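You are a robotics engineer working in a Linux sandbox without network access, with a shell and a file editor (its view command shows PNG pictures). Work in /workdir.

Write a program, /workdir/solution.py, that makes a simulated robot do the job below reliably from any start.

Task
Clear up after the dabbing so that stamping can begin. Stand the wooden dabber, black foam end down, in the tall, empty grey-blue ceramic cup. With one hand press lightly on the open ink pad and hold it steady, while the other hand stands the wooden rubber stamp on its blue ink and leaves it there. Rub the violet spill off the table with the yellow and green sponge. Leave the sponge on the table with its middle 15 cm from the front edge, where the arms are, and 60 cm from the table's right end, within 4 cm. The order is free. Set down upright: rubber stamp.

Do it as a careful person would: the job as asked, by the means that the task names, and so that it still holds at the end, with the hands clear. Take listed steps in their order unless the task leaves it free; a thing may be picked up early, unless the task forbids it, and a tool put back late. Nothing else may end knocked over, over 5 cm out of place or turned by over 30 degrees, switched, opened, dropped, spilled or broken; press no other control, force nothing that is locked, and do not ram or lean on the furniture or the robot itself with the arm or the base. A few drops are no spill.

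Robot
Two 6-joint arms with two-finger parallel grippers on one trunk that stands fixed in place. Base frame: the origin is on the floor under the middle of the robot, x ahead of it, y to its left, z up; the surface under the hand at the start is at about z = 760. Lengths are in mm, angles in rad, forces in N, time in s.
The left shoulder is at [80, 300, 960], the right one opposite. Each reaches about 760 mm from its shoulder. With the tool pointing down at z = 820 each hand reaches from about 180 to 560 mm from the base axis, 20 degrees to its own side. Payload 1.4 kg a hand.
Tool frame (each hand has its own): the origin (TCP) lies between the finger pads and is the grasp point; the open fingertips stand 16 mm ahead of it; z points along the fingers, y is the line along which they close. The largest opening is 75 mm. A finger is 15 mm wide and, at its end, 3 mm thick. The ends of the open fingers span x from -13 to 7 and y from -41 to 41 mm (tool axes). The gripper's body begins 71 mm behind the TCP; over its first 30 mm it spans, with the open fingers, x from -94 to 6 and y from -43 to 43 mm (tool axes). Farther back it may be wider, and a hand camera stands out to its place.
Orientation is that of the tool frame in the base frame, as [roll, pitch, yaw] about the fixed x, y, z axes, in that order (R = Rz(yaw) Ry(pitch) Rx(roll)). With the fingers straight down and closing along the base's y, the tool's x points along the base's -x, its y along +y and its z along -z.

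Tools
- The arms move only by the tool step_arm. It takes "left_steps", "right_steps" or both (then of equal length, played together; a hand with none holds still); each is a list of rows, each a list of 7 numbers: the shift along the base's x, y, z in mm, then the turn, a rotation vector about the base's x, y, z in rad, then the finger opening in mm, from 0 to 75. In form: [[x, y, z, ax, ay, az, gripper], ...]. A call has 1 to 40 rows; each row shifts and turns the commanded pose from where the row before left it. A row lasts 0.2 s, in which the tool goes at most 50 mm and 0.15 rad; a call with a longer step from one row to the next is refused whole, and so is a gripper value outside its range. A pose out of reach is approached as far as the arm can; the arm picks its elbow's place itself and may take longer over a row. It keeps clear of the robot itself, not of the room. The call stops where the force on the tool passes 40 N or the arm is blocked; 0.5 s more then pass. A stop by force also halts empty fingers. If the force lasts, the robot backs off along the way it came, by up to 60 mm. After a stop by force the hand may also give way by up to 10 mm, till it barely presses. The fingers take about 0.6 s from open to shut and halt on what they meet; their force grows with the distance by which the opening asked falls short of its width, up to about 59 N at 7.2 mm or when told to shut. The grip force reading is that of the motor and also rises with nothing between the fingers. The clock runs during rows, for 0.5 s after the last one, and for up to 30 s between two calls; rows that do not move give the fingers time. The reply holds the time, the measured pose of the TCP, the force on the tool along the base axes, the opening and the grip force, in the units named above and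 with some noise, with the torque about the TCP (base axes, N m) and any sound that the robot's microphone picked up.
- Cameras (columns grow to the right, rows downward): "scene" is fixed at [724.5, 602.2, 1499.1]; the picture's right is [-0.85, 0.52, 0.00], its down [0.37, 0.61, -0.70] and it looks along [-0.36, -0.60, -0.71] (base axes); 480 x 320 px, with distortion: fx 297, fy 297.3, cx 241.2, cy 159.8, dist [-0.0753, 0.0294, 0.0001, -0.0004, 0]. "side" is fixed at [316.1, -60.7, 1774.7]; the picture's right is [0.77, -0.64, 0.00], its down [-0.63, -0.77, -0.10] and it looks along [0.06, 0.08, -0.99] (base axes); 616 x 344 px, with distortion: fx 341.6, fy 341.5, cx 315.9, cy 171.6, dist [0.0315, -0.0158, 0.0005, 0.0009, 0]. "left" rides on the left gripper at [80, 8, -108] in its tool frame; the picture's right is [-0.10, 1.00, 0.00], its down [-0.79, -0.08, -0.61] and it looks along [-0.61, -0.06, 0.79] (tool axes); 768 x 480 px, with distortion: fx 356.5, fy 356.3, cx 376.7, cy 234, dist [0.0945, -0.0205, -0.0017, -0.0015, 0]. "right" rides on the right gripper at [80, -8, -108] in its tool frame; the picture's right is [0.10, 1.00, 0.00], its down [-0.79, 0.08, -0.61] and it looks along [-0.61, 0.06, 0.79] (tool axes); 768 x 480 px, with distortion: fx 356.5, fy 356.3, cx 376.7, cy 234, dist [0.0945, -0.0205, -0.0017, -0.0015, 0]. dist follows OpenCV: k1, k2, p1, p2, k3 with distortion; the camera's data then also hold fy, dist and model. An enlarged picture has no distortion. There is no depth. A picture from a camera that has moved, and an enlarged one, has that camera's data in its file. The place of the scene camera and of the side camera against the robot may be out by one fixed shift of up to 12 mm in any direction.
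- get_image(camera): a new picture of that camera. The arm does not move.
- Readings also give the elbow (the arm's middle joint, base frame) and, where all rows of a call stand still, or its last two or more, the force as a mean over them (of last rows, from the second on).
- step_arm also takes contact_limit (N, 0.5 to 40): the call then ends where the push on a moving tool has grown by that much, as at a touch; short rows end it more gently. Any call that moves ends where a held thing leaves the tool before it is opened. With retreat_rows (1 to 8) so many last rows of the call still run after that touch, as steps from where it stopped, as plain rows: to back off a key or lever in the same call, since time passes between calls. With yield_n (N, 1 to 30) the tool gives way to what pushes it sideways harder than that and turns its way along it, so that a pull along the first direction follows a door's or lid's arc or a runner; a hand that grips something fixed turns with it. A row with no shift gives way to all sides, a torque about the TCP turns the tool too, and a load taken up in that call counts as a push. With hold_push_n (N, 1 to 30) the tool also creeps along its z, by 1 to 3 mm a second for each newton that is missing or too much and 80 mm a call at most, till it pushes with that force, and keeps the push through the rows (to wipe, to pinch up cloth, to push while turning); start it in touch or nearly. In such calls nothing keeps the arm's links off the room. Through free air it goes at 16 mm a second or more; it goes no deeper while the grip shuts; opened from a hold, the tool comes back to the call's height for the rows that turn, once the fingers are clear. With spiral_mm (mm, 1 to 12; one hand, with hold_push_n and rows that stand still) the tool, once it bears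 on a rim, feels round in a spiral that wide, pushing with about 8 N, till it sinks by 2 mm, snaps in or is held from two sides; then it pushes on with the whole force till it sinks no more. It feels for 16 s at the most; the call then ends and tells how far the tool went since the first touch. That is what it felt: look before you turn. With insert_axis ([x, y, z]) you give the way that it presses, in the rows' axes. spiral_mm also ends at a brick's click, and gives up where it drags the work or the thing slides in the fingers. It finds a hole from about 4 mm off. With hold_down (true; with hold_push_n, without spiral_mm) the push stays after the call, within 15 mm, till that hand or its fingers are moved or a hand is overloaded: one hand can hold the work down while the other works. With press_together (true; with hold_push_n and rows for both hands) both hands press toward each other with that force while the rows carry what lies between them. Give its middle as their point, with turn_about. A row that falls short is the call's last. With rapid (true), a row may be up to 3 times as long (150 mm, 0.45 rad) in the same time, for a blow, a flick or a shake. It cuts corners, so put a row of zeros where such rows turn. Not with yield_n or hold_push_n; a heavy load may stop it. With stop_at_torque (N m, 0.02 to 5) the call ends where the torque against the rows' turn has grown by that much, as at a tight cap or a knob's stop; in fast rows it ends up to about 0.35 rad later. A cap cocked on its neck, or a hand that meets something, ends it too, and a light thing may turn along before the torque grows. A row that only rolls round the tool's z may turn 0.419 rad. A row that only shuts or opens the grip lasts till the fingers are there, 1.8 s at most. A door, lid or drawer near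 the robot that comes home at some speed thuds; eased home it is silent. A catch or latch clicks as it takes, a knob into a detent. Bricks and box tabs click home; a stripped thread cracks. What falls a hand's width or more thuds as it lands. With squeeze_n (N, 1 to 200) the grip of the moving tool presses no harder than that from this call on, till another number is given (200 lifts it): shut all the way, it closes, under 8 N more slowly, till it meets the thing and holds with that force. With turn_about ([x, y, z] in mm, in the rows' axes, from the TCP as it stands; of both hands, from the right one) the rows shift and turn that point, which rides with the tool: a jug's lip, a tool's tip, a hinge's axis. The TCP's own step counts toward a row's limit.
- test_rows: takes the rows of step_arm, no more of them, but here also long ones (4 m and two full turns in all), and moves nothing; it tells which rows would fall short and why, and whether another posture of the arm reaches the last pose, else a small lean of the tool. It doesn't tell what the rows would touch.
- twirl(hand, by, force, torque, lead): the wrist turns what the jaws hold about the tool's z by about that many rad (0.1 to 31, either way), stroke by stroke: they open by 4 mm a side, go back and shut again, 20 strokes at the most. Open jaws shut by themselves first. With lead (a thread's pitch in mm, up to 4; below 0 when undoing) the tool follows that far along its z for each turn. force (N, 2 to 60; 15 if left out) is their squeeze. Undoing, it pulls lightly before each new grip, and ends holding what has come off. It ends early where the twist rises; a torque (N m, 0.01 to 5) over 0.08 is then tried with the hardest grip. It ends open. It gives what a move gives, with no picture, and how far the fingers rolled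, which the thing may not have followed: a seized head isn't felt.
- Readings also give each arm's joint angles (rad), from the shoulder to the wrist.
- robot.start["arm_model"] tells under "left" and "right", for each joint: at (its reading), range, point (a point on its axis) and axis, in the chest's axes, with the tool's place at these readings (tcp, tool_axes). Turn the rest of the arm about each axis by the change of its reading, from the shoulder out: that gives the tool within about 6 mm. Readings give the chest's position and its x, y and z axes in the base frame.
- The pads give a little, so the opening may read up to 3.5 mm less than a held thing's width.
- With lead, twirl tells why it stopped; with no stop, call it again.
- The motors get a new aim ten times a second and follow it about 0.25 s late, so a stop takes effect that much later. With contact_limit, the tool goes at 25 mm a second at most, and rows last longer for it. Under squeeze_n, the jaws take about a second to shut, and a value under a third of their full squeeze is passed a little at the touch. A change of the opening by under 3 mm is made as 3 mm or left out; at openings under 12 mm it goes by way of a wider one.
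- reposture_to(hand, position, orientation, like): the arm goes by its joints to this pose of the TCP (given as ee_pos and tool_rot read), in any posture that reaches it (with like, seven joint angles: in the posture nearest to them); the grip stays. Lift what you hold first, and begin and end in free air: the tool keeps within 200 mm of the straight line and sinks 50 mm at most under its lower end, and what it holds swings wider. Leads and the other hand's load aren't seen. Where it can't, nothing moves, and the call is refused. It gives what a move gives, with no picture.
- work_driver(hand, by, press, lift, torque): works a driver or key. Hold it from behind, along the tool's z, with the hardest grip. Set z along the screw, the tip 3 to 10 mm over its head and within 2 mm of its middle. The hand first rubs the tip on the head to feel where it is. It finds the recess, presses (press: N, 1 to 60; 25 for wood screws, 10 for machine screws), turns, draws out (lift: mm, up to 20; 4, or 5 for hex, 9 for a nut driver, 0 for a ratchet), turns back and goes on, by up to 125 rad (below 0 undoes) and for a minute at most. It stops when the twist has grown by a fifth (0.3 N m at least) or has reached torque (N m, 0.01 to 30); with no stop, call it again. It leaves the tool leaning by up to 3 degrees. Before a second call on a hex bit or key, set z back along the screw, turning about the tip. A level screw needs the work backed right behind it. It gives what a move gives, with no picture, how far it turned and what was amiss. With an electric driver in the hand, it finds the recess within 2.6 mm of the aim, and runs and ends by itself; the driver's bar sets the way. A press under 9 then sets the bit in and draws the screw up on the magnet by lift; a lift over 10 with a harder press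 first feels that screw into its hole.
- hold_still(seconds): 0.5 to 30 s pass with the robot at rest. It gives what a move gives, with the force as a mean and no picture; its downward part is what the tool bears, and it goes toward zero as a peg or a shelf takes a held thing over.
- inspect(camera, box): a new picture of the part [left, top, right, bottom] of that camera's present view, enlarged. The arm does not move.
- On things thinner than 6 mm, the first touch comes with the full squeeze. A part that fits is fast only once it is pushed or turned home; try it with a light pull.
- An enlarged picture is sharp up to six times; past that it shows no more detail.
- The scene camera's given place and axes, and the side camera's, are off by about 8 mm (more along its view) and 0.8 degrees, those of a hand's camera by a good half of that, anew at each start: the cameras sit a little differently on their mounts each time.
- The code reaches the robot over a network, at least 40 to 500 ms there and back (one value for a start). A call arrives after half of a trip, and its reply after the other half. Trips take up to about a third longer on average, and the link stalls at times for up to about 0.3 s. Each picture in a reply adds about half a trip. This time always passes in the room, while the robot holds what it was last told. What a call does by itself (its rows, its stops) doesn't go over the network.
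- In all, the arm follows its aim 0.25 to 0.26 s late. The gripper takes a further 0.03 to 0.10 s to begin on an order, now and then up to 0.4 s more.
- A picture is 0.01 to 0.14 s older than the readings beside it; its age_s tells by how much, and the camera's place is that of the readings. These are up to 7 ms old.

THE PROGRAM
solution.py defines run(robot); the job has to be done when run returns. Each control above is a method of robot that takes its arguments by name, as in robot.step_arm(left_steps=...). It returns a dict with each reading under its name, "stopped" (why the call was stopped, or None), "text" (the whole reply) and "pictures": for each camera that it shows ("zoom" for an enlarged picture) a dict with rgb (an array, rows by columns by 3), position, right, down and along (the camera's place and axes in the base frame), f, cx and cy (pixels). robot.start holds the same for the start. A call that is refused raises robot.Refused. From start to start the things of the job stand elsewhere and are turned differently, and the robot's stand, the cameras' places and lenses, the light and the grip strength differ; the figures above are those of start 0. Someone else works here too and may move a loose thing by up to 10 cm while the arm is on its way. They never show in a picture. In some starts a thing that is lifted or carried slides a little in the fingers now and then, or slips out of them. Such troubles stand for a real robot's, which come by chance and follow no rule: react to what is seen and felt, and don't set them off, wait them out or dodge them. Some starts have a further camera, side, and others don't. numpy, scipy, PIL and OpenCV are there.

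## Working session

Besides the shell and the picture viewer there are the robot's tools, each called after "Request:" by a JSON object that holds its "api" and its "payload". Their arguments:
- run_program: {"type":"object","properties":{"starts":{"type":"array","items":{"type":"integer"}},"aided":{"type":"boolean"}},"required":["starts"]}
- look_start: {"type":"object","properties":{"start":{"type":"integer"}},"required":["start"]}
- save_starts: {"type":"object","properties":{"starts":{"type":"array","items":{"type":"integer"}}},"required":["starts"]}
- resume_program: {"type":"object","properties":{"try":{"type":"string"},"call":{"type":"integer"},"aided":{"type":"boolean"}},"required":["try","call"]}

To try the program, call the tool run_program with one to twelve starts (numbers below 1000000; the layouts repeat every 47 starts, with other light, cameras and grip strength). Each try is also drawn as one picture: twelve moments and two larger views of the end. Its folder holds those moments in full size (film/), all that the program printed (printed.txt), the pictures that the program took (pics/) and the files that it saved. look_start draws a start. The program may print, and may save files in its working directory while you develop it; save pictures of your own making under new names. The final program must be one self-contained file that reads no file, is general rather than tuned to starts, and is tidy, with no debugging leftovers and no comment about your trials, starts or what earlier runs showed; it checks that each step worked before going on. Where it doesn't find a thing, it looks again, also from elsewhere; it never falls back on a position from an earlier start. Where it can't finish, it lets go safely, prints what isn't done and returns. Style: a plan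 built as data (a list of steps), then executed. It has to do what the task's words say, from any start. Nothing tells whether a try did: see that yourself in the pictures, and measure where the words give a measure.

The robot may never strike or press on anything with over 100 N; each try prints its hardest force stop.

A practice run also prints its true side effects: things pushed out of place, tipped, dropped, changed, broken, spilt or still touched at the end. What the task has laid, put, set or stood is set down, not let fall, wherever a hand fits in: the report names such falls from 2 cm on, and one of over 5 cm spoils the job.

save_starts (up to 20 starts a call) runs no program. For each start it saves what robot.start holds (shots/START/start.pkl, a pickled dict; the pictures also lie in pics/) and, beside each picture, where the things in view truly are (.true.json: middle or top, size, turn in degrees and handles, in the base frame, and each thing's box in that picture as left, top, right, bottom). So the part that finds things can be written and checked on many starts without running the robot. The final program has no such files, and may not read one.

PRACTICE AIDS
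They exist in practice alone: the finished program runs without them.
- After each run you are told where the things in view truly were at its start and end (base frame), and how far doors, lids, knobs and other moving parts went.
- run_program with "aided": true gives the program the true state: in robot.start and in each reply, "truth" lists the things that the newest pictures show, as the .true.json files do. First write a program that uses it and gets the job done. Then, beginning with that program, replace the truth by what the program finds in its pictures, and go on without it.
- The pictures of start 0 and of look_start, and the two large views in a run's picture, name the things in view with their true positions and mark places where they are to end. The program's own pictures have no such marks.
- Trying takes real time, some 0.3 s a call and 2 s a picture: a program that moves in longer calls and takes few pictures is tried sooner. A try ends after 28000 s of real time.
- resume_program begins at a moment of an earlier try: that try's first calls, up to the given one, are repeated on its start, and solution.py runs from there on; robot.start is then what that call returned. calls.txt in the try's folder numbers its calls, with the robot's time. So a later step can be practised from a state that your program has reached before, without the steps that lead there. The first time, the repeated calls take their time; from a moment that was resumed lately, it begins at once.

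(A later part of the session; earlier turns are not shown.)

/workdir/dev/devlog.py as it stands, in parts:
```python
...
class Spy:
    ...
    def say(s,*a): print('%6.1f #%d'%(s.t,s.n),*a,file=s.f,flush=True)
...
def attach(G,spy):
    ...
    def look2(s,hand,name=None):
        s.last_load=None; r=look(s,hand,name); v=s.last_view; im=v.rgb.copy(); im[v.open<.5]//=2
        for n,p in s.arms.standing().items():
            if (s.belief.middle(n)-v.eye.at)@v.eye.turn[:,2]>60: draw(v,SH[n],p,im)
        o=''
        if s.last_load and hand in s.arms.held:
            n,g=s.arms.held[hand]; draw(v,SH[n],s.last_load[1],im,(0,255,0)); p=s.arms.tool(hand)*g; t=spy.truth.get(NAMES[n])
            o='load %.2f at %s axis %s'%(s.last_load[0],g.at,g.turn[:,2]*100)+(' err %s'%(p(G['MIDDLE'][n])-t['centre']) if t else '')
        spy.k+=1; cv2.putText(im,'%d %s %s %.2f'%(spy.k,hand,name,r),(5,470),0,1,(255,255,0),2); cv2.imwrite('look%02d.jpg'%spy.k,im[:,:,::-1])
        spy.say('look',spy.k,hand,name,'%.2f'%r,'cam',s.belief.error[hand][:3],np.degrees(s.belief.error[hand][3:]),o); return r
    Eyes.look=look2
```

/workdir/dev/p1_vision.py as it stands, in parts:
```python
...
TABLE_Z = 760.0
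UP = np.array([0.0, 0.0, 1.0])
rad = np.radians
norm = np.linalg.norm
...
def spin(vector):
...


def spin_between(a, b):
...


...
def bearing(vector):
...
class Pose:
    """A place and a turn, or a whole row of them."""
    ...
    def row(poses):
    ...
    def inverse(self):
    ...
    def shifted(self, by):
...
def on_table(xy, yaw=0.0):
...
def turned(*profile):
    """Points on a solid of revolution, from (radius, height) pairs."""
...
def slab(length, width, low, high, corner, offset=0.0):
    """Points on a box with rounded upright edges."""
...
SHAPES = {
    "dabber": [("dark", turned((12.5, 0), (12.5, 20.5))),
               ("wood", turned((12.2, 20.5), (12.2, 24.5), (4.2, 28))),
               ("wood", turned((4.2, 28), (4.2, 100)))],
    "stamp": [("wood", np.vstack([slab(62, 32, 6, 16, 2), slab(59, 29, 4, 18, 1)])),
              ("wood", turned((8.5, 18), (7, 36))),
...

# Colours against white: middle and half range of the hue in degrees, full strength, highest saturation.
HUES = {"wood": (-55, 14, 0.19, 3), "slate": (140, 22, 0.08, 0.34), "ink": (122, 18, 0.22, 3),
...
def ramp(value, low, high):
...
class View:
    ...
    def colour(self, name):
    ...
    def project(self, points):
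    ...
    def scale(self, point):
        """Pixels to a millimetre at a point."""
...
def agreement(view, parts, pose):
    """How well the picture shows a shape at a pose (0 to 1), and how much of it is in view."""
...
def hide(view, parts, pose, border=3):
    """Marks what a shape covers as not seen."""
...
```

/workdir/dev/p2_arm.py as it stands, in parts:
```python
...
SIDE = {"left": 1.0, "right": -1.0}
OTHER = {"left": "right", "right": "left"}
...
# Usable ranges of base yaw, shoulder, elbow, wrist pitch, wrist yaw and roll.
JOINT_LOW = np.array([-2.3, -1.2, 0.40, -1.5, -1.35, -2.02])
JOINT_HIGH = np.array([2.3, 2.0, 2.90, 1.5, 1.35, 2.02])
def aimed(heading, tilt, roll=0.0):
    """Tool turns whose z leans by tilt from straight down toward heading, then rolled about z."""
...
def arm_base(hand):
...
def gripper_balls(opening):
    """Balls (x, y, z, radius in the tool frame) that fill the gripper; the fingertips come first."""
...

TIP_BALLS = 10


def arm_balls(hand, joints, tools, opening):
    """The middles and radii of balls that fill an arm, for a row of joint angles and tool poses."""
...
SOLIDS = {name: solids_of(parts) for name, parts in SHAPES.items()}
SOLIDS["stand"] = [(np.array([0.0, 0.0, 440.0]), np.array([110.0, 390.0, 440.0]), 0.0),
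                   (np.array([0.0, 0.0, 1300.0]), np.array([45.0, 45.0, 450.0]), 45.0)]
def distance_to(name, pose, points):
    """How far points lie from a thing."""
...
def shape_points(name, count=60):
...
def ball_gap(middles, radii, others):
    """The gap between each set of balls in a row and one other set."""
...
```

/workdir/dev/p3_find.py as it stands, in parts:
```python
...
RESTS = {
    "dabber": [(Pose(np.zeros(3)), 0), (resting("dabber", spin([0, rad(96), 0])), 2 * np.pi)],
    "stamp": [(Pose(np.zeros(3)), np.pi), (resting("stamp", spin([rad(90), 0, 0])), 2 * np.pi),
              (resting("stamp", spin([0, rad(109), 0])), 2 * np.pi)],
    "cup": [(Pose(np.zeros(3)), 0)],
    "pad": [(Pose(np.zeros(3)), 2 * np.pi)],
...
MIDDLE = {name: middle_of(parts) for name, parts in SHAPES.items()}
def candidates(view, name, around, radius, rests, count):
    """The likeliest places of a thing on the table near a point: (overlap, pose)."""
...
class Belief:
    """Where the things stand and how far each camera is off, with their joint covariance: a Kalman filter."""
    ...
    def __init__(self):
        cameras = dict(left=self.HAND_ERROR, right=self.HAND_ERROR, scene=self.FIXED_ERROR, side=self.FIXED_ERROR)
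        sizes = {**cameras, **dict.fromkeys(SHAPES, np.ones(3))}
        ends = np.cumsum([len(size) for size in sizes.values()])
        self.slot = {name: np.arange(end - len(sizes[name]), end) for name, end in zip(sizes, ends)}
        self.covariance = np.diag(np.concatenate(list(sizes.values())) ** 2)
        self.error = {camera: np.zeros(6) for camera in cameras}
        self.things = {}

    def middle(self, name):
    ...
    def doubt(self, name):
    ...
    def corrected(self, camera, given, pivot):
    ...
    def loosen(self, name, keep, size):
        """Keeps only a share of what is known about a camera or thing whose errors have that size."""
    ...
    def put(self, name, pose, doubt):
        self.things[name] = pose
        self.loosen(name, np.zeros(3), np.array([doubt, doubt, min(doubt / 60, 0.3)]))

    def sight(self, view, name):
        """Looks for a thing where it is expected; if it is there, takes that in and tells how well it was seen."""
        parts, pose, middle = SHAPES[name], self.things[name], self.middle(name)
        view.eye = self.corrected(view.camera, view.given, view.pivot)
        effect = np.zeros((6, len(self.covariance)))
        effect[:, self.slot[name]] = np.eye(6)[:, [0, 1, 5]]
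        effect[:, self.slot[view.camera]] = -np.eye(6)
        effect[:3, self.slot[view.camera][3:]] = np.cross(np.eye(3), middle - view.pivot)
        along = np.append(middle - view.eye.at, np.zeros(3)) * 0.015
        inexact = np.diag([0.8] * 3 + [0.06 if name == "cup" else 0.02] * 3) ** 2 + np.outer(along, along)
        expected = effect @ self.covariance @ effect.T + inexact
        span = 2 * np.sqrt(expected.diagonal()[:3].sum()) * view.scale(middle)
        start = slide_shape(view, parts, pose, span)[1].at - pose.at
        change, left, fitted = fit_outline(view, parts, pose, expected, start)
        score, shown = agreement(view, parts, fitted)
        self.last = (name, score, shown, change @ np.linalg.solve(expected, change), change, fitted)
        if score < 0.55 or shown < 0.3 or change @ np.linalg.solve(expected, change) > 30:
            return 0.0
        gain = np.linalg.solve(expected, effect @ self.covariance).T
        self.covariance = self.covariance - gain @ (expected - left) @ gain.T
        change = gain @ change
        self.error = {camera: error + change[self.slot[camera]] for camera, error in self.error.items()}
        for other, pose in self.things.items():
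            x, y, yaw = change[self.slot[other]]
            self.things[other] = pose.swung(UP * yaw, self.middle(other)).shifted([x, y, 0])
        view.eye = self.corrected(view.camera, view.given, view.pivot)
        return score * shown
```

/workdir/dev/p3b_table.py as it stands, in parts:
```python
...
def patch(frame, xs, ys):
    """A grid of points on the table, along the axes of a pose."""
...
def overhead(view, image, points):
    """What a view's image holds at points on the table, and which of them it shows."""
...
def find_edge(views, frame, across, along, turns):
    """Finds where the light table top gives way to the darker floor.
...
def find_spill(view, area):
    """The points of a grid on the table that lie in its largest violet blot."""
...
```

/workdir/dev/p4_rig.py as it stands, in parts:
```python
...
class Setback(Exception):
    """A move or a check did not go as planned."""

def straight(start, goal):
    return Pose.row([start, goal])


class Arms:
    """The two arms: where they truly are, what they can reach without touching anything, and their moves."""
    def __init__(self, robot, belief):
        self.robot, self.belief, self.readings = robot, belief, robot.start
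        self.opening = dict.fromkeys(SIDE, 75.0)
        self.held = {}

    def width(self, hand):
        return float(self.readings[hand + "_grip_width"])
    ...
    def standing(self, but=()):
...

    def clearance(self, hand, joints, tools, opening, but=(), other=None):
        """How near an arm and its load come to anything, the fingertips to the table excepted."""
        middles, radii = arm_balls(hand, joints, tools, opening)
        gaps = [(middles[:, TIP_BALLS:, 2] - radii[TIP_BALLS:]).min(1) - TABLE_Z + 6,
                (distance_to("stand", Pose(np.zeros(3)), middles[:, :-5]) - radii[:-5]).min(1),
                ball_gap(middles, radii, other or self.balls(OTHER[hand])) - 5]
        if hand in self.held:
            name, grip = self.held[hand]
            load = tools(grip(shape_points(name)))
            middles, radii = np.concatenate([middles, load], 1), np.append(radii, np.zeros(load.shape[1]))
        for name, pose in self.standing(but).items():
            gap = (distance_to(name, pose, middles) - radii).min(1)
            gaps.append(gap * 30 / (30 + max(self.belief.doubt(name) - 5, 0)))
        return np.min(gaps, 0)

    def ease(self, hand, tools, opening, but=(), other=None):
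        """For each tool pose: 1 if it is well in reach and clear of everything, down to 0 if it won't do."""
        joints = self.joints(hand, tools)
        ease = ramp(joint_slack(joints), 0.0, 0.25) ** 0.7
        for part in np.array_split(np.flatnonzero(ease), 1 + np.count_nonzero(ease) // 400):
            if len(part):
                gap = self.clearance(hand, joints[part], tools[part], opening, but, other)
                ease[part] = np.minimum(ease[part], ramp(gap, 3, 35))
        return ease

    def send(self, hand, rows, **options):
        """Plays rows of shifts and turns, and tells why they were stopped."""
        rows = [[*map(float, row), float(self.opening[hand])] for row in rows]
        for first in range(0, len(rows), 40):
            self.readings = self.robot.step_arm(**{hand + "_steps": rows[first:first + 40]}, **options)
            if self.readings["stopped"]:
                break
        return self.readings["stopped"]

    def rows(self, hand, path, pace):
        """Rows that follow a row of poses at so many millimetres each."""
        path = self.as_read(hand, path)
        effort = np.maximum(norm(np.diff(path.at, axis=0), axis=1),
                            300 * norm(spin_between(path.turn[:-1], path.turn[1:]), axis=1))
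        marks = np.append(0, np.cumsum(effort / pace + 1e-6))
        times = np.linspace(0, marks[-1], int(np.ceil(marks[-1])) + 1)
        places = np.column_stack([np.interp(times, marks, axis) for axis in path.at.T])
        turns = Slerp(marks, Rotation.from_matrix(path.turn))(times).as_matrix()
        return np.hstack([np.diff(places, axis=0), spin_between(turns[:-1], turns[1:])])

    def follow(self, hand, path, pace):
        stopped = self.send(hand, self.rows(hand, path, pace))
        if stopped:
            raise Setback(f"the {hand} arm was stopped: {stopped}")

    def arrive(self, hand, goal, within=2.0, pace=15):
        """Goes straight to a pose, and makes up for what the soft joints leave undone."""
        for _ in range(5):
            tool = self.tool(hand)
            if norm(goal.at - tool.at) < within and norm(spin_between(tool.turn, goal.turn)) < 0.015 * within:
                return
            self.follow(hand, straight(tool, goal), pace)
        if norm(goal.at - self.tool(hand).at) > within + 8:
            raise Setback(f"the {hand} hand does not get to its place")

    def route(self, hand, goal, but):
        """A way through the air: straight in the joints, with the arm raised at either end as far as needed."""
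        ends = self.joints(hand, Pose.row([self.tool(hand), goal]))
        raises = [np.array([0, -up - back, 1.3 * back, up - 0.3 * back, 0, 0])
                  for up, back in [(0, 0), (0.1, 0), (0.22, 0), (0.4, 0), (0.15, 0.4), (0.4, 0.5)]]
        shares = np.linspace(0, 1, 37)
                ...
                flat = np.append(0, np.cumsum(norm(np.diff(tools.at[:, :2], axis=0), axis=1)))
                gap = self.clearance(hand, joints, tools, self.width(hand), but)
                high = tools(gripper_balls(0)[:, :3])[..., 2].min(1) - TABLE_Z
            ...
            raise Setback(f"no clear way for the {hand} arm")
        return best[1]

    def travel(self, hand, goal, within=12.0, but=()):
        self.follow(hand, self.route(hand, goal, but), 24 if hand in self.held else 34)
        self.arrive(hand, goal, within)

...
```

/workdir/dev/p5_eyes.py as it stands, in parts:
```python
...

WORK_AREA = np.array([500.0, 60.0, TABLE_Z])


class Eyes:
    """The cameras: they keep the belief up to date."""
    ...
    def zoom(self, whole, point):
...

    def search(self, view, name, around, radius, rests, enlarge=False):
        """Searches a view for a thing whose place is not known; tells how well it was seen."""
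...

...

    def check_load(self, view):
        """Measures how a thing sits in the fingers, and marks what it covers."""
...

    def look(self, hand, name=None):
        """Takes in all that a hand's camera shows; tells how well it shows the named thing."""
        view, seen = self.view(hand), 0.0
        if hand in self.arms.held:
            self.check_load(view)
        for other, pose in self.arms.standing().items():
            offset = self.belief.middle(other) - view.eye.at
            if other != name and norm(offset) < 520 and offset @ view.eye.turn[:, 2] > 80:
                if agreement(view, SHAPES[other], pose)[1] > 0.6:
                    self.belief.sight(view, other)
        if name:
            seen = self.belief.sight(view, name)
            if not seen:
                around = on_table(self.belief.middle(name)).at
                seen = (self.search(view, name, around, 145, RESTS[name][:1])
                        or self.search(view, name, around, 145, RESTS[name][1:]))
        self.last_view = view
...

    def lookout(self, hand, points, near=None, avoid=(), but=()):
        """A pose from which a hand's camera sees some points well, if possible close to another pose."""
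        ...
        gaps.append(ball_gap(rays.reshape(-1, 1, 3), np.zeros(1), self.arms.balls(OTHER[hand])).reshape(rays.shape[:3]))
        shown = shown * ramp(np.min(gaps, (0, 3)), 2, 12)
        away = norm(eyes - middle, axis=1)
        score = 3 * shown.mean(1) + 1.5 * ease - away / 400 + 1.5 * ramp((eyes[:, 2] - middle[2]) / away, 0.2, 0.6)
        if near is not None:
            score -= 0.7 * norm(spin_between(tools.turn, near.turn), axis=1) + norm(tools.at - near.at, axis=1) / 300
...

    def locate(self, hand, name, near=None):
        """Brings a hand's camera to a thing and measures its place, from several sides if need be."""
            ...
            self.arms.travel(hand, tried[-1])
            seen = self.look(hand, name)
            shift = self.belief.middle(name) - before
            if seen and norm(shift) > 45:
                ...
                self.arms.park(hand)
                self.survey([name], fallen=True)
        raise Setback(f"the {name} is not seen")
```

View /workdir/dev/v.png

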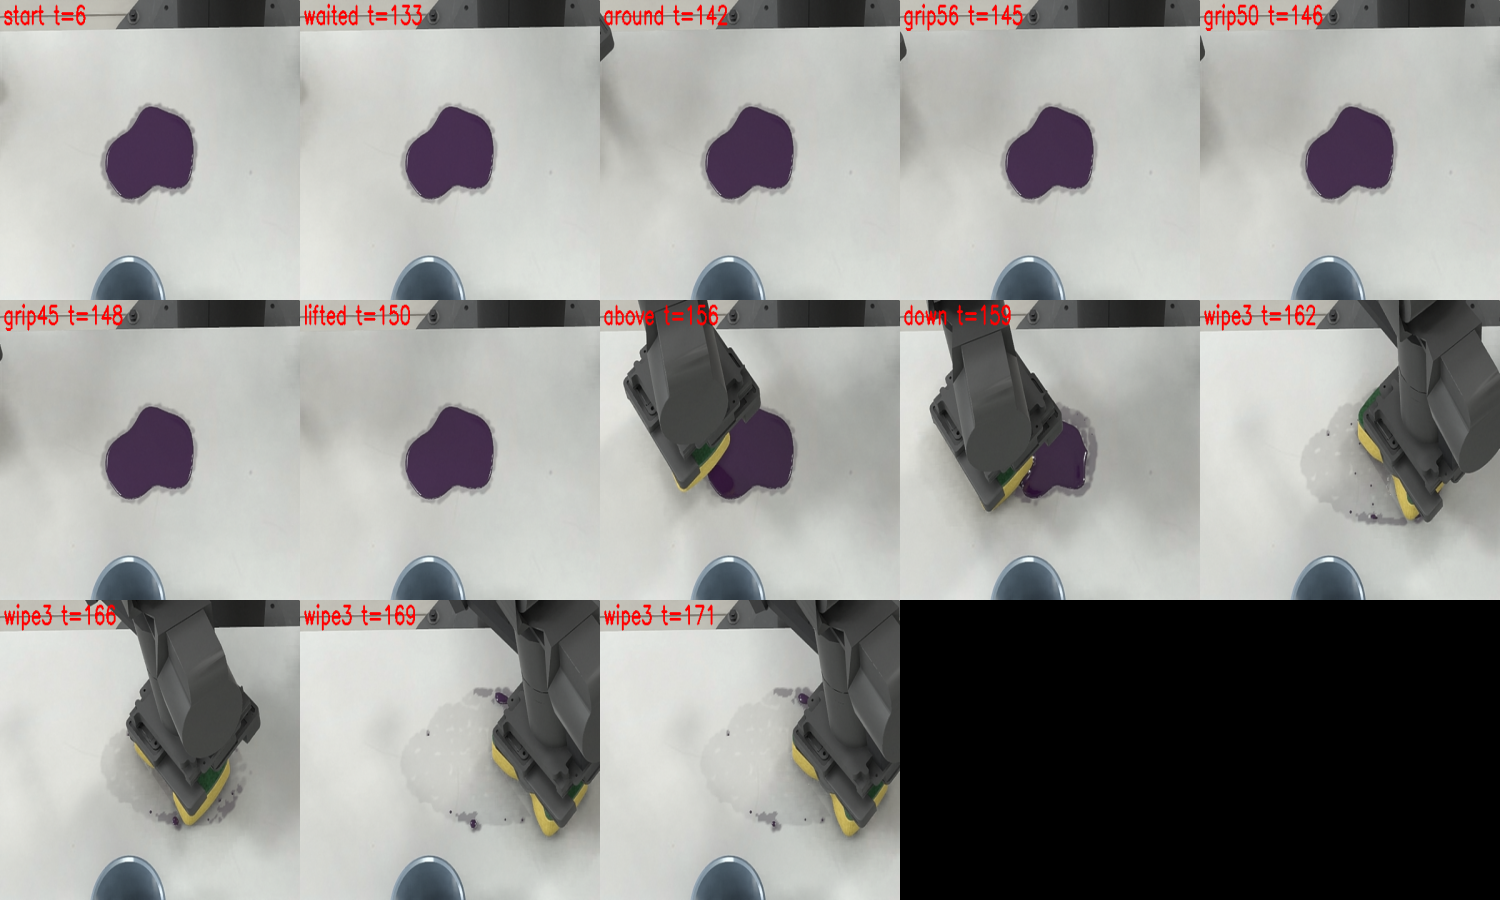

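```bash
cd /workdir/dev; python3 - <<'EOF'
import re
# ---- arm
s=open('p2_arm.py').read()
s=s.replace("JOINT_LOW = np.array([-2.3, -1.2, 0.40,","JOINT_LOW = np.array([-2.3, -1.2, 0.48,")
s=s.replace("TIP_BALLS = 10\n","TIP_BALLS, FINGER_BALLS = 10, 22\n")
s=s.replace('''SOLIDS["stand"] =''','''SOLIDS["clutter"] = [(np.array([560.0, -800.0, 130.0]), np.array([320.0, 320.0, 130.0]), 0.0)]
SOLIDS["stand"] =''')
open('p2_arm.py','w').write(s)
# ---- rig
s=open('p4_rig.py').read()
s=s.replace('''        self.held = {}
''','''        self.held = {}
        self.fixtures = {"stand": Pose(np.zeros(3))}
''')
a=s.index('    def clearance('); b=s.index('    def ease(')
s=s[:a]+'''    def clearance(self, hand, joints, tools, opening, touching=(), other=None):
        """How near an arm and its load come to anything but the things that fingers and load are to touch."""
        middles, radii = arm_balls(hand, joints, tools, opening)
        gaps = [(middles[:, TIP_BALLS:, 2] - radii[TIP_BALLS:]).min(1) - TABLE_Z + 12,
                ball_gap(middles, radii, other or self.balls(OTHER[hand])) - 5]
        gaps += [(distance_to(name, pose, middles[:, :-5]) - radii[:-5]).min(1) for name, pose in self.fixtures.items()]
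        body = slice(FINGER_BALLS, len(radii))
        if hand in self.held:
            name, grip = self.held[hand]
            load = tools(grip(shape_points(name)))
            middles, radii = np.concatenate([middles, load], 1), np.append(radii, np.zeros(load.shape[1]))
        for name, pose in self.standing().items():
            part = body if name in touching else slice(None)
            gap = (distance_to(name, pose, middles[:, part]) - radii[part]).min(1) + 8 * (name in touching)
            gaps.append(gap * 30 / (30 + max(self.belief.doubt(name) - 5, 0)))
        return np.min(gaps, 0)

'''+s[b:]
s=s.replace("def ease(self, hand, tools, opening, but=(), other=None):","def ease(self, hand, tools, opening, touching=(), other=None):").replace("opening, but, other)","opening, touching, other)")
a=s.index('    def send('); b=s.index('    def rows(')
s=s[:a]+'''    def holds(self, hand):
        return self.width(hand) > 2.5 and self.readings[hand + "_grip_force"] > 2.0

    def send(self, hand, rows, **options):
        """Plays rows of shifts and turns; tells whether they ran through."""
        rows = [[*map(float, row), float(self.opening[hand])] for row in rows]
        for first in range(0, len(rows), 40):
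            self.readings = self.robot.step_arm(**{hand + "_steps": rows[first:first + 40]}, **options)
            stopped = self.readings["stopped"]
            if stopped and hand in self.held:
                self.readings = self.robot.hold_still(seconds=1.0)
            if hand in self.held and not self.holds(hand):
                name, grip = self.held.pop(hand)
                self.belief.lose(name, self.tool(hand) * grip)
                raise Setback(f"the {name} slipped out of the fingers")
            if stopped and "held thing left" not in stopped:
                raise Setback(f"the {hand} arm was stopped: {stopped}")
            if stopped:
                return False
        return True

'''+s[b:]
a=s.index('    def follow('); b=s.index('    def arrive(')
s=s[:a]+'''    def follow(self, hand, path, pace, **options):
        """Goes along a row of poses, and takes it up again after a false alarm of a lost load."""
        for _ in range(6):
            tool = self.tool(hand)
            if self.send(hand, self.rows(hand, Pose.row([tool, path]), pace), **options):
                return
            path = path[min(np.argmin(norm(path.at - self.tool(hand).at, axis=1)) + 1, len(path) - 1):]

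'''+s[b:]
s=s.replace("self.follow(hand, straight(tool, goal), pace)","self.follow(hand, Pose.row([goal]), pace)")
s=s.replace('''def straight(start, goal):
    return Pose.row([start, goal])


''','')
s=s.replace("def route(self, hand, goal, but):","def route(self, hand, goal):").replace("self.width(hand), but)","max(self.width(hand), self.opening[hand]))")
s=s.replace("def travel(self, hand, goal, within=12.0, but=()):","def travel(self, hand, goal, within=12.0):").replace("self.route(hand, goal, but)","self.route(hand, goal)")
s=s.replace("        return best[1]\n","        return best[1][1:]\n")
open('p4_rig.py','w').write(s)
# ---- belief
s=open('p3_find.py').read()
s=s.replace('''        self.things = {}
''','''        self.things, self.lost = {}, set(SHAPES)
''')
s=s.replace('''        self.things[name] = pose
        self.loosen(name, np.zeros(3), np.array([doubt, doubt, min(doubt / 60, 0.3)]))
''','''        self.things[name] = pose
        self.loosen(name, np.zeros(3), np.array([doubt, doubt, min(doubt / 60, 0.3)]))

    def lose(self, name, pose):
        """A thing has fallen from that pose, to somewhere below it."""
        self.put(name, on_table(pose(MIDDLE[name])), 80)
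        self.lost.add(name)
''')
s=s.replace('''        view.eye = self.corrected(view.camera, view.given, view.pivot)
        return score * shown''','''        view.eye = self.corrected(view.camera, view.given, view.pivot)
        self.lost.discard(name)
        return score * shown''')
s=s.replace("if score < 0.55 or","if score < (0.45 if name == \"cup\" else 0.55) or")
open('p3_find.py','w').write(s)
# ---- eyes
s=open('p5_eyes.py').read()
a=s.index('    def search('); b=s.index('    def check_load(')
s=s[:a]+'''    def sight(self, view, name):
        """Looks for a thing at its expected place, leaving out where others cover it or blend with it."""
        whole, away = view.open.copy(), norm(self.belief.middle(name) - view.eye.at)
        for other, pose in self.arms.standing([name, "pad", *self.belief.lost]).items():
            offset = self.belief.middle(other) - view.eye.at
            if offset @ view.eye.turn[:, 2] > 60 and (norm(offset) < away or {name, other} == {"dabber", "stamp"}):
                hide(view, SHAPES[other], pose, 2)
        seen = self.belief.sight(view, name)
        view.open = whole
        return seen

    def support(self, point):
        """How high the pad, if it lies there, holds up a thing."""
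        x, y, _ = self.belief.things["pad"].inverse()(point)
        return INK[2] if abs(x) < 55 and -72 < y < 0 else 0.0

    def search(self, view, name, around, radius, rests, enlarge=False):
        """Searches a view for a thing whose place is not known; tells how well it was seen."""
        for overlap, pose in candidates(view, name, around, radius, rests, 3):
            if overlap < 0.3:
                break
            middle = pose(MIDDLE[name])
            if name != "pad" and "pad" in self.belief.things:
                lifted = (view.eye.at - middle) * INK[2] / (view.eye.at - middle)[2]
                pose = pose.shifted(lifted * (self.support(middle + lifted) > 0))
            closer = self.zoom(view, middle) if enlarge else view
            saved = self.belief.covariance.copy(), dict(self.belief.things)
            self.belief.put(name, pose, 25)
            seen = self.sight(closer, name)
            if seen:
                return seen
            self.belief.covariance, self.belief.things = saved
        return 0.0

    def survey(self, names):
        """Finds things with the fixed cameras; gives those that were not found."""
        missing = list(names)
        for camera in self.fixed:
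            whole = self.view(camera)
            for name in names:
                known = name in self.belief.things
                found = known and name not in self.belief.lost and self.sight(whole, name)
                if not found and name in missing:
                    found = self.search(whole, name, WORK_AREA, 560, RESTS[name][:None if known else 1], True)
                if found and name in missing:
                    missing.remove(name)
                whole.eye = self.belief.corrected(camera, whole.given, whole.pivot)
        return missing

'''+s[b:]
a=s.index('    def look('); b=s.index('    def lookout(')
s=s[:a]+'''    def look(self, hand, name=None):
        """Takes in all that a hand's camera shows; gives the view and how well it shows the named thing."""
        view, seen = self.view(hand), 0.0
        if hand in self.arms.held:
            self.check_load(view)
        for other, pose in self.arms.standing([name, *self.belief.lost]).items():
            offset = self.belief.middle(other) - view.eye.at
            if norm(offset) < 520 and offset @ view.eye.turn[:, 2] > 80 and agreement(view, SHAPES[other], pose)[1] > 0.6:
                self.sight(view, other)
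        if name:
            around = on_table(self.belief.middle(name)).at
            seen = (self.sight(view, name) or self.search(view, name, around, 145, RESTS[name][:1])
                    or self.search(view, name, around, 145, RESTS[name][1:]))
        return view, seen

'''+s[b:]
s=s.replace("seen = self.look(hand, name)\n","seen = self.look(hand, name)[1]\n").replace("self.survey([name], fallen=True)","self.survey([name])")
s=s.replace('''        shown = shown * ramp(np.min(gaps, (0, 3)), 2, 12)
''','''        shown = shown * ramp(np.min(gaps, (0, 3)), 2, 12)
        for name, pose in self.arms.standing([*but, "pad"]).items():
            shown *= 0.7 + 0.3 * ramp(distance_to(name, pose, 2 * points[:, None] - rays).min(2), 2, 12)
''')
s=s.replace("WORK_AREA = np.array([500.0, 60.0, TABLE_Z])\n","WORK_AREA = np.array([500.0, 0.0, TABLE_Z])\n")
open('p5_eyes.py','w').write(s)
s=open('p1_vision.py').read()
s=s.replace("# Colours against white","INK = np.array([0.0, -36.0, 14.0])\nCUP_FLOOR, CUP_RIM = 6.0, 95.0\n\n# Colours against white")
open('p1_vision.py','w').write(s)
s=open('devlog.py').read()
s=s.replace("r=look(s,hand,name); v=s.last_view;","v,r=look(s,hand,name);").replace("np.degrees(s.belief.error[hand][3:]),o); return r","np.degrees(s.belief.error[hand][3:]),o); return v,r")
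open('devlog.py','w').write(s)
EOF
cat > p6_handle.py <<'EOF'
from p5_eyes import *


# ---------------------------------------------------------------- taking and setting down

def grasps_at(heights, headings, tilts, liked):
    """Tool poses on a thing's upright axis, and how much each is disliked."""
    height, heading, tilt = (x.ravel() for x in np.meshgrid(heights, rad(headings), rad(tilts)))
    turns = aimed(heading, tilt)
    return Pose(height[:, None] * UP + turns @ [3.0, 0, 0], turns), 0.25 * np.abs(tilt - rad(liked))


GRASPS = {"dabber": grasps_at([90], range(0, 360, 10), range(-70, 81, 10), 35),
          "stamp": grasps_at([61], range(0, 360, 10), range(-60, 67, 7), 30),
          "sponge": grasps_at([23], (0, 180), range(-45, 46, 5), 15)}
# Finger openings to take a thing, to hold it and to leave it, and the least and most at which it is held.
GRIPS = {"dabber": (46, 0, 30, 3, 13), "stamp": (66, 0, 60, 22, 35), "sponge": (75, 44, 75, 35, 56)}
SQUEEZE = 35


def backed_off(tools):
    """The poses from which the fingers go round a thing, and to which they leave it."""
    return tools.shifted(-40 * tools.turn[..., 2] + 22 * UP)


def pairs(poses, grasps):
    return Pose.row([Pose(poses.at[:, None], poses.turn[:, None]) * grasps])


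class Target:
    """Where a thing is to go: poses() gives the poses that will do, above a support that is looked at first."""

    def __init__(self, poses, support=None, rise=40):
        self.poses, self.support, self.rise = poses, support, rise


class Handler:
    """Takes things and sets them down."""

    def __init__(self, belief, arms, eyes):
        self.belief, self.arms, self.eyes = belief, arms, eyes
        self.front, self.blot = None, np.zeros((0, 3))

    def over_rim(self, tools):
        """How much higher the tool must stay for the opened fingers to clear the cup's rim."""
        balls = gripper_balls(GRIPS["dabber"][2])[:FINGER_BALLS]
        middles = self.belief.things["cup"].inverse()(tools(balls[:, :3]))
        near = np.abs(norm(middles[..., :2], axis=-1) - 32.5) < balls[:, 3] + 6
        return np.where(near, CUP_RIM + 2 + balls[:, 3] - middles[..., 2], 0).max(-1).clip(0)

    def ease(self, hand, name, poses, grasps, rise=40, support=None):
        """A table of how easily a thing at each pose is taken or left with each grasp."""
        tools = pairs(poses, grasps)
        ease = np.where(np.abs(tools.turn[:, 2, 1]) < 0.3, 1.0, 0.0)
        if support == "cup":
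            ease *= ramp(self.over_rim(tools), 15, 0)
        opening = GRIPS[name][2 if support else 0]
        for stage in (tools, tools.shifted(rise * UP), backed_off(tools)):
            if ease.any():
                ease[ease > 0] = np.minimum(ease[ease > 0], self.arms.ease(hand, stage[ease > 0], opening, (name, support)))
        return ease.reshape(len(poses), len(grasps))

    def options(self, hand, name, leave):
        """Scores and eases of all grasps for a thing as it stands; leave(hand, grasps) rates them at the other end."""
        grasps, dislike = GRASPS[name]
        take = self.ease(hand, name, Pose.row([self.belief.things[name]]), grasps)[0]
        other = np.zeros(len(take))
        if take.any():
            other[take > 0] = leave(hand, grasps[take > 0]).max(0)
        ease = np.minimum(take, other)
        return np.where(ease > 0, ease + 0.15 * (take + other) - dislike, -9), ease

    def choose(self, hands, name, leave):
        """The best way to move a thing: (ease, hand, grasp)."""
        rated = {hand: self.options(hand, name, leave) for hand in hands}
        hand = max(hands, key=lambda hand: rated[hand][0].max())
        best = np.argmax(rated[hand][0])
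        return rated[hand][1][best], hand, GRASPS[name][0][best]

    def leaving(self, name, target):
        return lambda hand, grasps: self.ease(hand, name, target.poses(), grasps, target.rise, target.support)

    def free_spots(self, name):
        """Upright poses for a thing on the bare table near the front edge."""
        places = patch(self.front, np.arange(75, 260, 45), np.arange(-300, 301, 60)).reshape(-1, 3)
        room = np.min([distance_to(other, pose, places + 8 * UP) for other, pose in self.arms.standing([name]).items()], 0)
        if len(self.blot):
            room = np.minimum(room, norm(places[:, None] - self.blot, axis=2).min(1))
        places = places[room > min(70, room.max() - 1)]
        places = places[np.argsort(norm(places - (self.belief.middle(name) + WORK_AREA) / 2, axis=1))[:10]]
        return Pose.row([on_table(place, yaw) for place in places for yaw in rad(np.arange(0, 360, 45))])

    def stopover(self, name, leave, first_hands, hands):
        """The best place to stand a thing so that it can be taken anew: (ease, target)."""
        spots, grasps = self.free_spots(name), GRASPS[name][0]
        legs = [np.zeros(len(spots)), np.zeros(len(spots))]
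        for hand in SIDE:
            ends = [self.ease(hand, name, Pose.row([self.belief.things[name]]), grasps)[0] * (hand in first_hands),
                    leave(hand, grasps).max(0) * (hand in hands)]
            for k, end in enumerate(ends):
                usable = np.argsort(-end)[:np.count_nonzero(end > 0.5 * end.max())]
                usable = usable[::1 + len(usable) // 40]
                if len(usable):
                    table = np.minimum(self.ease(hand, name, spots, grasps[usable]), end[usable])
                    legs[k] = np.maximum(legs[k], table.max(1))
        best = np.argmax(np.minimum(*legs) + 0.1 * sum(legs))
        return np.minimum(*legs)[best], Target(lambda: spots[[best]])

    def take(self, hand, name, grasp):
        """Takes a thing that the hand has just looked at and lifts it; tells whether it was still there."""
        arms, things = self.arms, self.belief.things
        _, shut, _, thinnest, thickest = GRIPS[name]
        before = self.belief.middle(name)
        arms.travel(hand, backed_off(things[name] * grasp), 3.0)
        if not self.eyes.look(hand, name)[1] or norm(self.belief.middle(name) - before) > 15:
            return False
        arms.arrive(hand, backed_off(things[name] * grasp), 3.0)
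        arms.arrive(hand, things[name] * grasp, 2.0, 10)
        arms.grip(hand, shut, 5, squeeze_n=SQUEEZE)
        if not (arms.holds(hand) and thinnest < arms.width(hand) < thickest):
            arms.grip(hand, GRIPS[name][0])
            arms.arrive(hand, backed_off(arms.tool(hand)), 12, 10)
            self.belief.put(name, things[name], 30)
            return False
        tool = arms.tool(hand)
        grip = tool.inverse() * things[name]
        arms.held[hand] = name, grip.shifted([0, -grip(grasp.at)[1], 0])
        arms.arrive(hand, tool.shifted(40 * UP), 15, 10)
        return True

    def pick(self, name, leave, hands, helpers):
        """Gets a thing into one of the hands with a grasp that leave() rates well; gives the hand."""
        for hand, (held, _) in self.arms.held.items():
            if held == name:
                return hand
        looked, stopovers = None, 0
        for _ in range(9):
            ease, hand, grasp = self.choose(hands, name, leave)
            if looked in hands and hand != looked:
                ease, hand, grasp = max((ease - 0.2, hand, grasp), self.choose([looked], name, leave), key=lambda x: x[0])
            if ease < 0.15 and stopovers < 2:
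                better, spot = self.stopover(name, leave, helpers, hands)
                if better > ease + 0.1:
                    self.arms.park(self.bring(name, spot, helpers, helpers=()))
                    looked, stopovers = None, stopovers + 1
                    continue
            if ease <= 0:
                raise Setback(f"the {name} is out of reach")
            if hand != looked:
                if looked:
                    self.arms.park(looked)
                self.arms.opening[hand] = GRIPS[name][0]
                self.eyes.locate(hand, name, self.belief.things[name] * grasp)
                looked = hand
            elif self.take(hand, name, grasp):
                return hand
            else:
                self.eyes.locate(hand, name, self.belief.things[name] * grasp)
        raise Setback(f"the {name} could not be taken")

    def landing(self, hand, target):
        """The best of a target's poses for the thing as it is held: (ease, pose)."""
        name, grip = self.arms.held[hand]
        poses = target.poses()
        ease = self.ease(hand, name, poses, Pose.row([grip.inverse()]), target.rise, target.support)[:, 0]
        turn = norm(spin_between((poses * grip.inverse()).turn, self.arms.tool(hand).turn), axis=1)
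        best = np.argmax(np.where(ease > 0, ease - 0.1 * turn, -9))
        return ease[best], poses[best]

    def set_down(self, hand, target):
        """Stands the held thing at its target, opens the fingers and backs off."""
        arms = self.arms
        if target.support:
            goal = self.landing(hand, target)[1]
            self.eyes.locate(hand, target.support, (goal * arms.held[hand][1].inverse()).shifted(target.rise * UP))
        ease, goal = self.landing(hand, target)
        if ease <= 0:
            raise Setback(f"the {arms.held[hand][0]} cannot be brought to its place as it is held")
        arms.travel(hand, (goal * arms.held[hand][1].inverse()).shifted(target.rise * UP), 6.0)
        self.eyes.look(hand)
        poses = target.poses()
        goal = poses[np.argmin(norm(poses.at - goal.at, axis=1) + 100 * norm(spin_between(poses.turn, goal.turn), axis=1))]
        name, grip = arms.held[hand]
        tool = goal * grip.inverse()
        if target.support == "cup":
            tool = tool.shifted(self.over_rim(tool) * UP)
        arms.arrive(hand, tool.shifted(target.rise * UP), 3.0)
        arms.arrive(hand, tool.shifted(10 * UP), 3.0, 10)
        arms.arrive(hand, tool.shifted(-1 * UP), 2.0, 4)
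        del arms.held[hand]
        self.belief.put(name, goal, 5)
        arms.grip(hand, GRIPS[name][2], 4)
        arms.arrive(hand, backed_off(arms.tool(hand)), 12, 10)

    def bring(self, name, target, hands, helpers=tuple(SIDE)):
        """Brings a thing to its target; gives the hand that did it."""
        hand = self.pick(name, self.leaving(name, target), hands, helpers)
        self.set_down(hand, target)
        return hand

    def put_aside(self, hand):
        """Stands the held thing on a free spot of the table."""
        spots = self.free_spots(self.arms.held[hand][0])
        self.set_down(hand, Target(lambda: spots))
EOF
cat > p7_job.py <<'EOF'
from p6_handle import *


# ---------------------------------------------------------------- the job

FROM_FRONT, FROM_RIGHT = 150.0, 600.0
PRESS, RUB = 4.0, 4.0
# Where a fingertip may press the pad, and how much each place is disliked: in the lid, else on the case's rim.
PRESS_POINTS = ([([x, y, 2.0], 0.002 * abs(x) + 0.003 * abs(y - 38)) for x in (-32, 0, 32) for y in (25, 38, 50)]
                + [([x, y, 16.0], 0.45) for x in (-49, 49) for y in (-66, -5)])
FINGERTIP = np.array([[-5.0, 0, 15.5], [7.0, 0, 15.5]])


class Job:
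    """The steps of the job, and the check of each."""

    def __init__(self, robot):
        self.belief = Belief()
        self.arms = Arms(robot, self.belief)
        self.eyes = Eyes(robot, self.belief, self.arms)
        self.handler = Handler(self.belief, self.arms, self.eyes)
        self.corner = self.wet = None
        self.last_hand = "right"

    def park(self):
        for hand in SIDE:
            if hand not in self.arms.held:
                self.arms.park(hand)

    # Looking over the table

    def look_over(self):
        for hand in SIDE:
            self.arms.arrive(hand, self.arms.tool(hand).shifted(70 * UP), 25, 30)
        self.park()
        missing = self.eyes.survey(list(SHAPES))
        views = [self.eyes.look(hand)[0] for hand in SIDE] + [self.eyes.view(camera) for camera in self.eyes.fixed]
        length, front = find_edge(views, on_table(WORK_AREA), np.arange(-400, 100, 5.0), np.arange(-600, 600, 12.0),
                                  rad(np.arange(-60, 61, 1.0)))
        if missing or length < 150:
            raise Setback(f"not found: {missing or 'the front edge'}")
        self.handler.front = self.arms.fixtures["clutter"] = front
        self.handler.blot = max((find_spill(view, self.strip()) for view in views), key=len)

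    def strip(self):
        return patch(self.handler.front, np.arange(0, 300, 3.0), np.arange(-450, 450, 3.0))

    def all_found(self):
        return self.handler.front is not None and len(self.handler.blot) > 0

    # The dabber

    def stand_dabber(self):
        into_cup = Target(lambda: Pose(self.belief.things["cup"].at + CUP_FLOOR * UP,
                                       spin(np.outer(rad(np.arange(0, 360, 10)), UP))), "cup", 115)
        self.last_hand = self.handler.bring("dabber", into_cup, list(SIDE))

    def dabber_in_cup(self):
        hand, cup = self.last_hand, self.belief.things["cup"]
        mouth = turned((27, CUP_RIM))
        self.arms.travel(hand, self.eyes.lookout(hand, cup(mouth[::4]), self.arms.tool(hand), but=["cup", "dabber"]))
        view = self.eyes.look(hand, "cup")[0]
        inside = np.zeros(view.open.shape, np.uint8)
        cv2.fillConvexPoly(inside, cv2.convexHull(view.project(self.belief.things["cup"](mouth)).astype(np.int32)), 1)
        area = (view.colour("wood") * inside * view.open).sum() / view.scale(cup.at + CUP_RIM * UP) ** 2
        self.note("wood in cup", area)
        return area > 25

    def note(self, *what):
        pass

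    # The stamp

    def onto_ink(self):
        return Target(lambda: self.belief.things["pad"] * Pose(INK, spin(np.outer([0, np.pi], UP))), "pad")

    def pressings(self, hand):
        """Poses in which a hand's shut fingers touch the pad, and how much each is disliked."""
        tools, dislikes = [], []
        for point, dislike in PRESS_POINTS:
            place = self.belief.things["pad"](point)
            heading, tilt, roll = (rad(x).ravel() for x in np.meshgrid(range(-60, 61, 20), range(0, 71, 10), (-70, 0, 70)))
            turns = aimed(bearing(place - arm_base(hand)) + heading, tilt, roll)
            lowest = FINGERTIP[np.argmin(turns[:, 2] @ FINGERTIP.T, axis=1)]
            tools.append(Pose(place - (turns @ lowest[..., None])[..., 0], turns))
            dislikes.append(dislike + 0.1 * np.abs(tilt - rad(30)) + 0.03 * np.abs(roll))
        return Pose.row(tools), np.concatenate(dislikes)

    def plan_press(self, hand):
        """The best way for a hand to press the pad while the other one stamps: (score, pose, direct)."""
        arms, stamper, target = self.arms, OTHER[hand], self.onto_ink()
        presses, dislike = self.pressings(hand)
        alone = np.minimum(*(arms.ease(hand, presses.shifted(up * UP), 0, ["pad"]) for up in (-3, 40)))
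        best = np.argsort(dislike - alone)[:min(400, np.count_nonzero(alone))]
        presses, dislike, alone = presses[best], dislike[best], alone[best]
        grasps, goals, stamp = GRASPS["stamp"][0], target.poses(), self.belief.things["stamp"]
        take = self.handler.ease(stamper, "stamp", Pose.row([stamp]), grasps)
        leave = self.handler.leaving("stamp", target)(stamper, grasps)
        worth = np.maximum(np.minimum(take, leave) + (take > 0.1), leave + 0.4) * (leave > 0) - GRASPS["stamp"][1] - 1
        order = np.argsort(-worth.ravel())[:np.count_nonzero(worth > max(worth.max() - 0.35, -0.9))]
        choice = (-9.0, None, True)
        for goal, grasp in zip(*np.unravel_index(order[::1 + len(order) // 12], worth.shape)):
            tool, direct = goals[goal] * grasps[grasp], take[0, grasp] > 0.1
            stages = [tool, tool.shifted(50 * UP), backed_off(tool)] + [stamp * grasps[grasp]] * int(direct)
            ease = np.minimum(alone, arms.ease(hand, presses, 0, ["pad"], arms.balls(stamper, Pose.row(stages), 60)))
            score = np.where(ease > 0, np.minimum(ease, 0.5) + 0.5 * ease - dislike + worth[goal, grasp], -9)
            if len(score) and score.max() > choice[0]:
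                choice = (score.max(), presses[np.argmax(score)], direct)
        return choice

    def stand_stamp(self):
        arms, target = self.arms, self.onto_ink()
        self.park()
        looked = None
        for _ in range(5):
            plans = {hand: self.plan_press(hand) for hand in SIDE}
            hand = max(plans, key=lambda hand: plans[hand][0] + 0.15 * (hand == looked))
            score, press, direct = plans[hand]
            self.note("press", hand, score, direct, press and self.belief.things["pad"].inverse()(press.at))
            if press is None:
                raise Setback("the pad cannot be held while the stamp is stood on it")
            if not direct:
                self.park()
                spot = self.handler.stopover("stamp", self.handler.leaving("stamp", target), SIDE, [OTHER[hand]])[1]
                arms.park(self.handler.bring("stamp", spot, list(SIDE), helpers=()))
                looked = None
            elif hand != looked:
                arms.park(OTHER[hand])
                arms.opening[hand] = 0.0
                self.eyes.locate(hand, "pad", press.shifted(40 * UP))
                looked = hand
            else:
                break
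        arms.travel(hand, press.shifted(30 * UP), 4.0)
        arms.arrive(hand, press.shifted(8 * UP), 2.5, 8)
        try:
            arms.send(hand, np.zeros((12, 6)), hold_push_n=PRESS, insert_axis=[0, 0, -1], hold_down=True)
            self.note("pressed", arms.tool(hand).at - press.at)
            self.last_hand = self.handler.bring("stamp", target, [OTHER[hand]], helpers=[OTHER[hand]])
            self.eyes.look(self.last_hand, "stamp")
        finally:
            arms.arrive(hand, press.shifted(45 * UP), 15, 8)

    def stamp_on_ink(self):
        self.arms.park(OTHER[self.last_hand])
        self.eyes.locate(self.last_hand, "stamp", self.arms.tool(self.last_hand))
        stamp = self.belief.things["pad"].inverse() * self.belief.things["stamp"]
        foot = stamp(slab(58, 28, 0, 0, 2)) - INK
        self.note("stamp", stamp.at - INK, np.degrees(stamp.yaw))
        return stamp.turn[2, 2] > 0.95 and (np.abs(foot[:, :2]) < [49, 30]).all()

    # The table's corner

    def measure_corner(self):
        hand, front = "right", self.handler.front
        self.park()
        shoulder = front.inverse()(arm_base(hand))
        corner = front * Pose([0, shoulder[1] - 500, 0])
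        for _ in range(5):
            points = patch(corner, [-20, 70], [-50, 50]).reshape(-1, 3)
            self.arms.travel(hand, self.eyes.lookout(hand, points))
            view = self.eyes.look(hand)[0]
            length, end = find_edge([view], corner * Pose([0, 0, 0], spin(UP * np.pi / 2)),
                                    np.arange(-350, 350, 3.0), np.arange(-160, -20, 5.0), rad(np.arange(-6, 7, 1.0)))
            shift = corner.inverse()(end([0, -40, 0]))[1] if length > 50 else -150
            self.note("corner", length, shift, corner([0, shift, 0]))
            corner = corner * Pose([0, shift, 0])
            if length > 50 and abs(shift) < 50:
                self.corner = corner
                return
        raise Setback("the table's right end is not seen")

    def corner_known(self):
        return self.corner is not None

    # The spill

    def rubbing(self, blot, yaw):
        """The sponge's poses along each stroke over a blot, kept off the other things."""
        frame = on_table(blot.mean(0), yaw)
        local = frame.inverse()(blot)
        low, high = local.min(0), local.max(0)
        spare = max(0.0, (high - low)[0] / 2 - 12)
        lanes = (low + high)[0] / 2 + np.linspace(-spare, spare, 1 + int(np.ceil(spare / 16)))
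        places = patch(frame, lanes, np.linspace(low[1] - 18, high[1] + 18, 7))
        rim = patch(Pose(10 * UP, frame.turn), np.linspace(-47, 47, 7), np.linspace(-32, 32, 5)).reshape(-1, 3)
        for _ in range(4):
            for name, pose in self.arms.standing(["sponge", "dabber"]).items():
                lack = (12 - distance_to(name, pose, places[..., None, :] + rim).min(-1)).clip(0)
                away = (places - pose.at) * [1, 1, 0]
                places = places + away * (lack / norm(away, axis=-1))[..., None]
        return Pose(places, frame.turn)

    def rubbings(self, hand, blot, grasps):
        """Ways to rub a blot, and a table of how well each goes with each grasp."""
        toward = bearing(blot.mean(0) - arm_base(hand))
        ways = [self.rubbing(blot, toward + rad(turn)) for turn in range(0, 360, 20)]
        table = []
        for way in ways:
            stops = Pose.row([way[:, ::2]])
            ease = self.arms.ease(hand, pairs(stops, grasps), 50, list(SHAPES)).reshape(len(stops), -1).min(0)
            inside = (np.abs(Pose.row([way]).inverse()(blot[::5])[..., :2]) < [38, 24]).all(-1).any(0)
            table.append(ease * ramp(inside.mean(), 0.6, 1.0))
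        return ways, np.array(table)

    def see_spill(self, hand, avoid=()):
        """The violet that a hand's camera sees on and round the spill's place."""
        middle = on_table(self.handler.blot.mean(0))
        pose = self.eyes.lookout(hand, patch(middle, [-50, 0, 50], [-50, 0, 50]).reshape(-1, 3), self.arms.tool(hand), avoid)
        self.arms.travel(hand, pose)
        view = self.eyes.look(hand)[0]
        for name, thing in self.arms.standing().items():
            hide(view, SHAPES[name], thing)
        area = patch(middle, np.arange(-120, 121, 2.0), np.arange(-120, 121, 2.0))
        violet, seen = overhead(view, view.colour("violet"), area)
        self.note("violet", ((violet > 0.45) & seen).sum() * 4, seen.mean())
        return area[(violet > 0.45) & seen], pose

    def rub_spill(self):
        arms, handler = self.arms, self.handler
        blot = handler.blot if self.wet is None else self.wet
        hand = handler.pick("sponge", lambda hand, grasps: self.rubbings(hand, blot, grasps)[1], list(SIDE), list(SIDE))
        self.last_hand = hand
        seen = self.see_spill(hand)[0]
        blot = np.vstack([blot, seen])
        grasp = arms.held[hand][1].inverse()
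        ways, table = self.rubbings(hand, blot, Pose.row([grasp]))
        self.note("rub", table.ravel())
        if table.max() <= 0:
            raise Setback("the spill is out of reach")
        way = ways[np.argmax(table[:, 0])] * grasp
        middle = way[len(way) // 2, 3]
        arms.travel(hand, middle.shifted(40 * UP), 6.0)
        arms.arrive(hand, middle.shifted(4 * UP), 4.0, 8)
        push = dict(hold_push_n=RUB, insert_axis=[0, 0, -1])
        arms.send(hand, np.zeros((15, 6)), **push)
        lanes = list(range(len(way)))
        for k, lane in enumerate(lanes + lanes[::-1]):
            stroke = way[lane, ::1 if k % 2 else -1]
            arms.follow(hand, stroke.shifted((arms.tool(hand).at - middle.at) * UP), 14, **push)
        arms.arrive(hand, arms.tool(hand).shifted(45 * UP), 15, 10)

    def spill_gone(self):
        first, pose = self.see_spill(self.last_hand)
        self.wet = np.vstack([first, self.see_spill(self.last_hand, [pose])[0]])
        return len(self.wet) < 5

    # The sponge

    def sponge_goal(self):
        return self.corner([FROM_FRONT, FROM_RIGHT, 0])

    def leave_sponge(self):
        place = Target(lambda: Pose(self.sponge_goal(), spin(np.outer(rad(np.arange(0, 360, 15)), UP))))
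        self.last_hand = self.handler.bring("sponge", place, list(SIDE))

    def sponge_in_place(self):
        self.eyes.locate(self.last_hand, "sponge", self.arms.tool(self.last_hand))
        self.note("sponge", self.belief.middle("sponge") - self.sponge_goal())
        return norm((self.belief.middle("sponge") - self.sponge_goal())[:2]) < 15


PLAN = [("find the things", Job.look_over, Job.all_found),
        ("stand the dabber in the cup", Job.stand_dabber, Job.dabber_in_cup),
        ("stand the stamp on the ink while the pad is held", Job.stand_stamp, Job.stamp_on_ink),
        ("measure the table's right front corner", Job.measure_corner, Job.corner_known),
        ("rub the spill off", Job.rub_spill, Job.spill_gone),
        ("leave the sponge at its place", Job.leave_sponge, Job.sponge_in_place)]


def run(robot):
    job = Job(robot)
    for title, do, check in PLAN:
        for _ in range(3):
            try:
                do(job)
                if check(job):
                    break
            except Setback as setback:
                print(f"{title}: {setback}")
                return
        else:
            print("not done:", title)
    job.park()
EOF
cat > devsol.py <<'EOF'
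import sys; sys.path.insert(0,'/workdir/dev')
import p7_job
from p7_job import *
import devlog
def run(robot):
    robot=devlog.Spy(robot,globals()); devlog.attach(globals(),robot)
    Job.note=lambda s,*a: robot.say('NOTE',*a)
    p7_job.run(robot)
EOF
cp devsol.py ../solution.py
cat > lg.sh <<'EOF'
#!/bin/bash
# lg.sh RUN : notes, looks, stops
grep -E "NOTE|^.{6} #[0-9]+ look|stopped|SETBACK| NO " /workdir/runs/$1/log.txt | grep -v "dabber NO" | cut -c1-${2:-200}
EOF
chmod +x lg.sh
```

```text
(no output)
```

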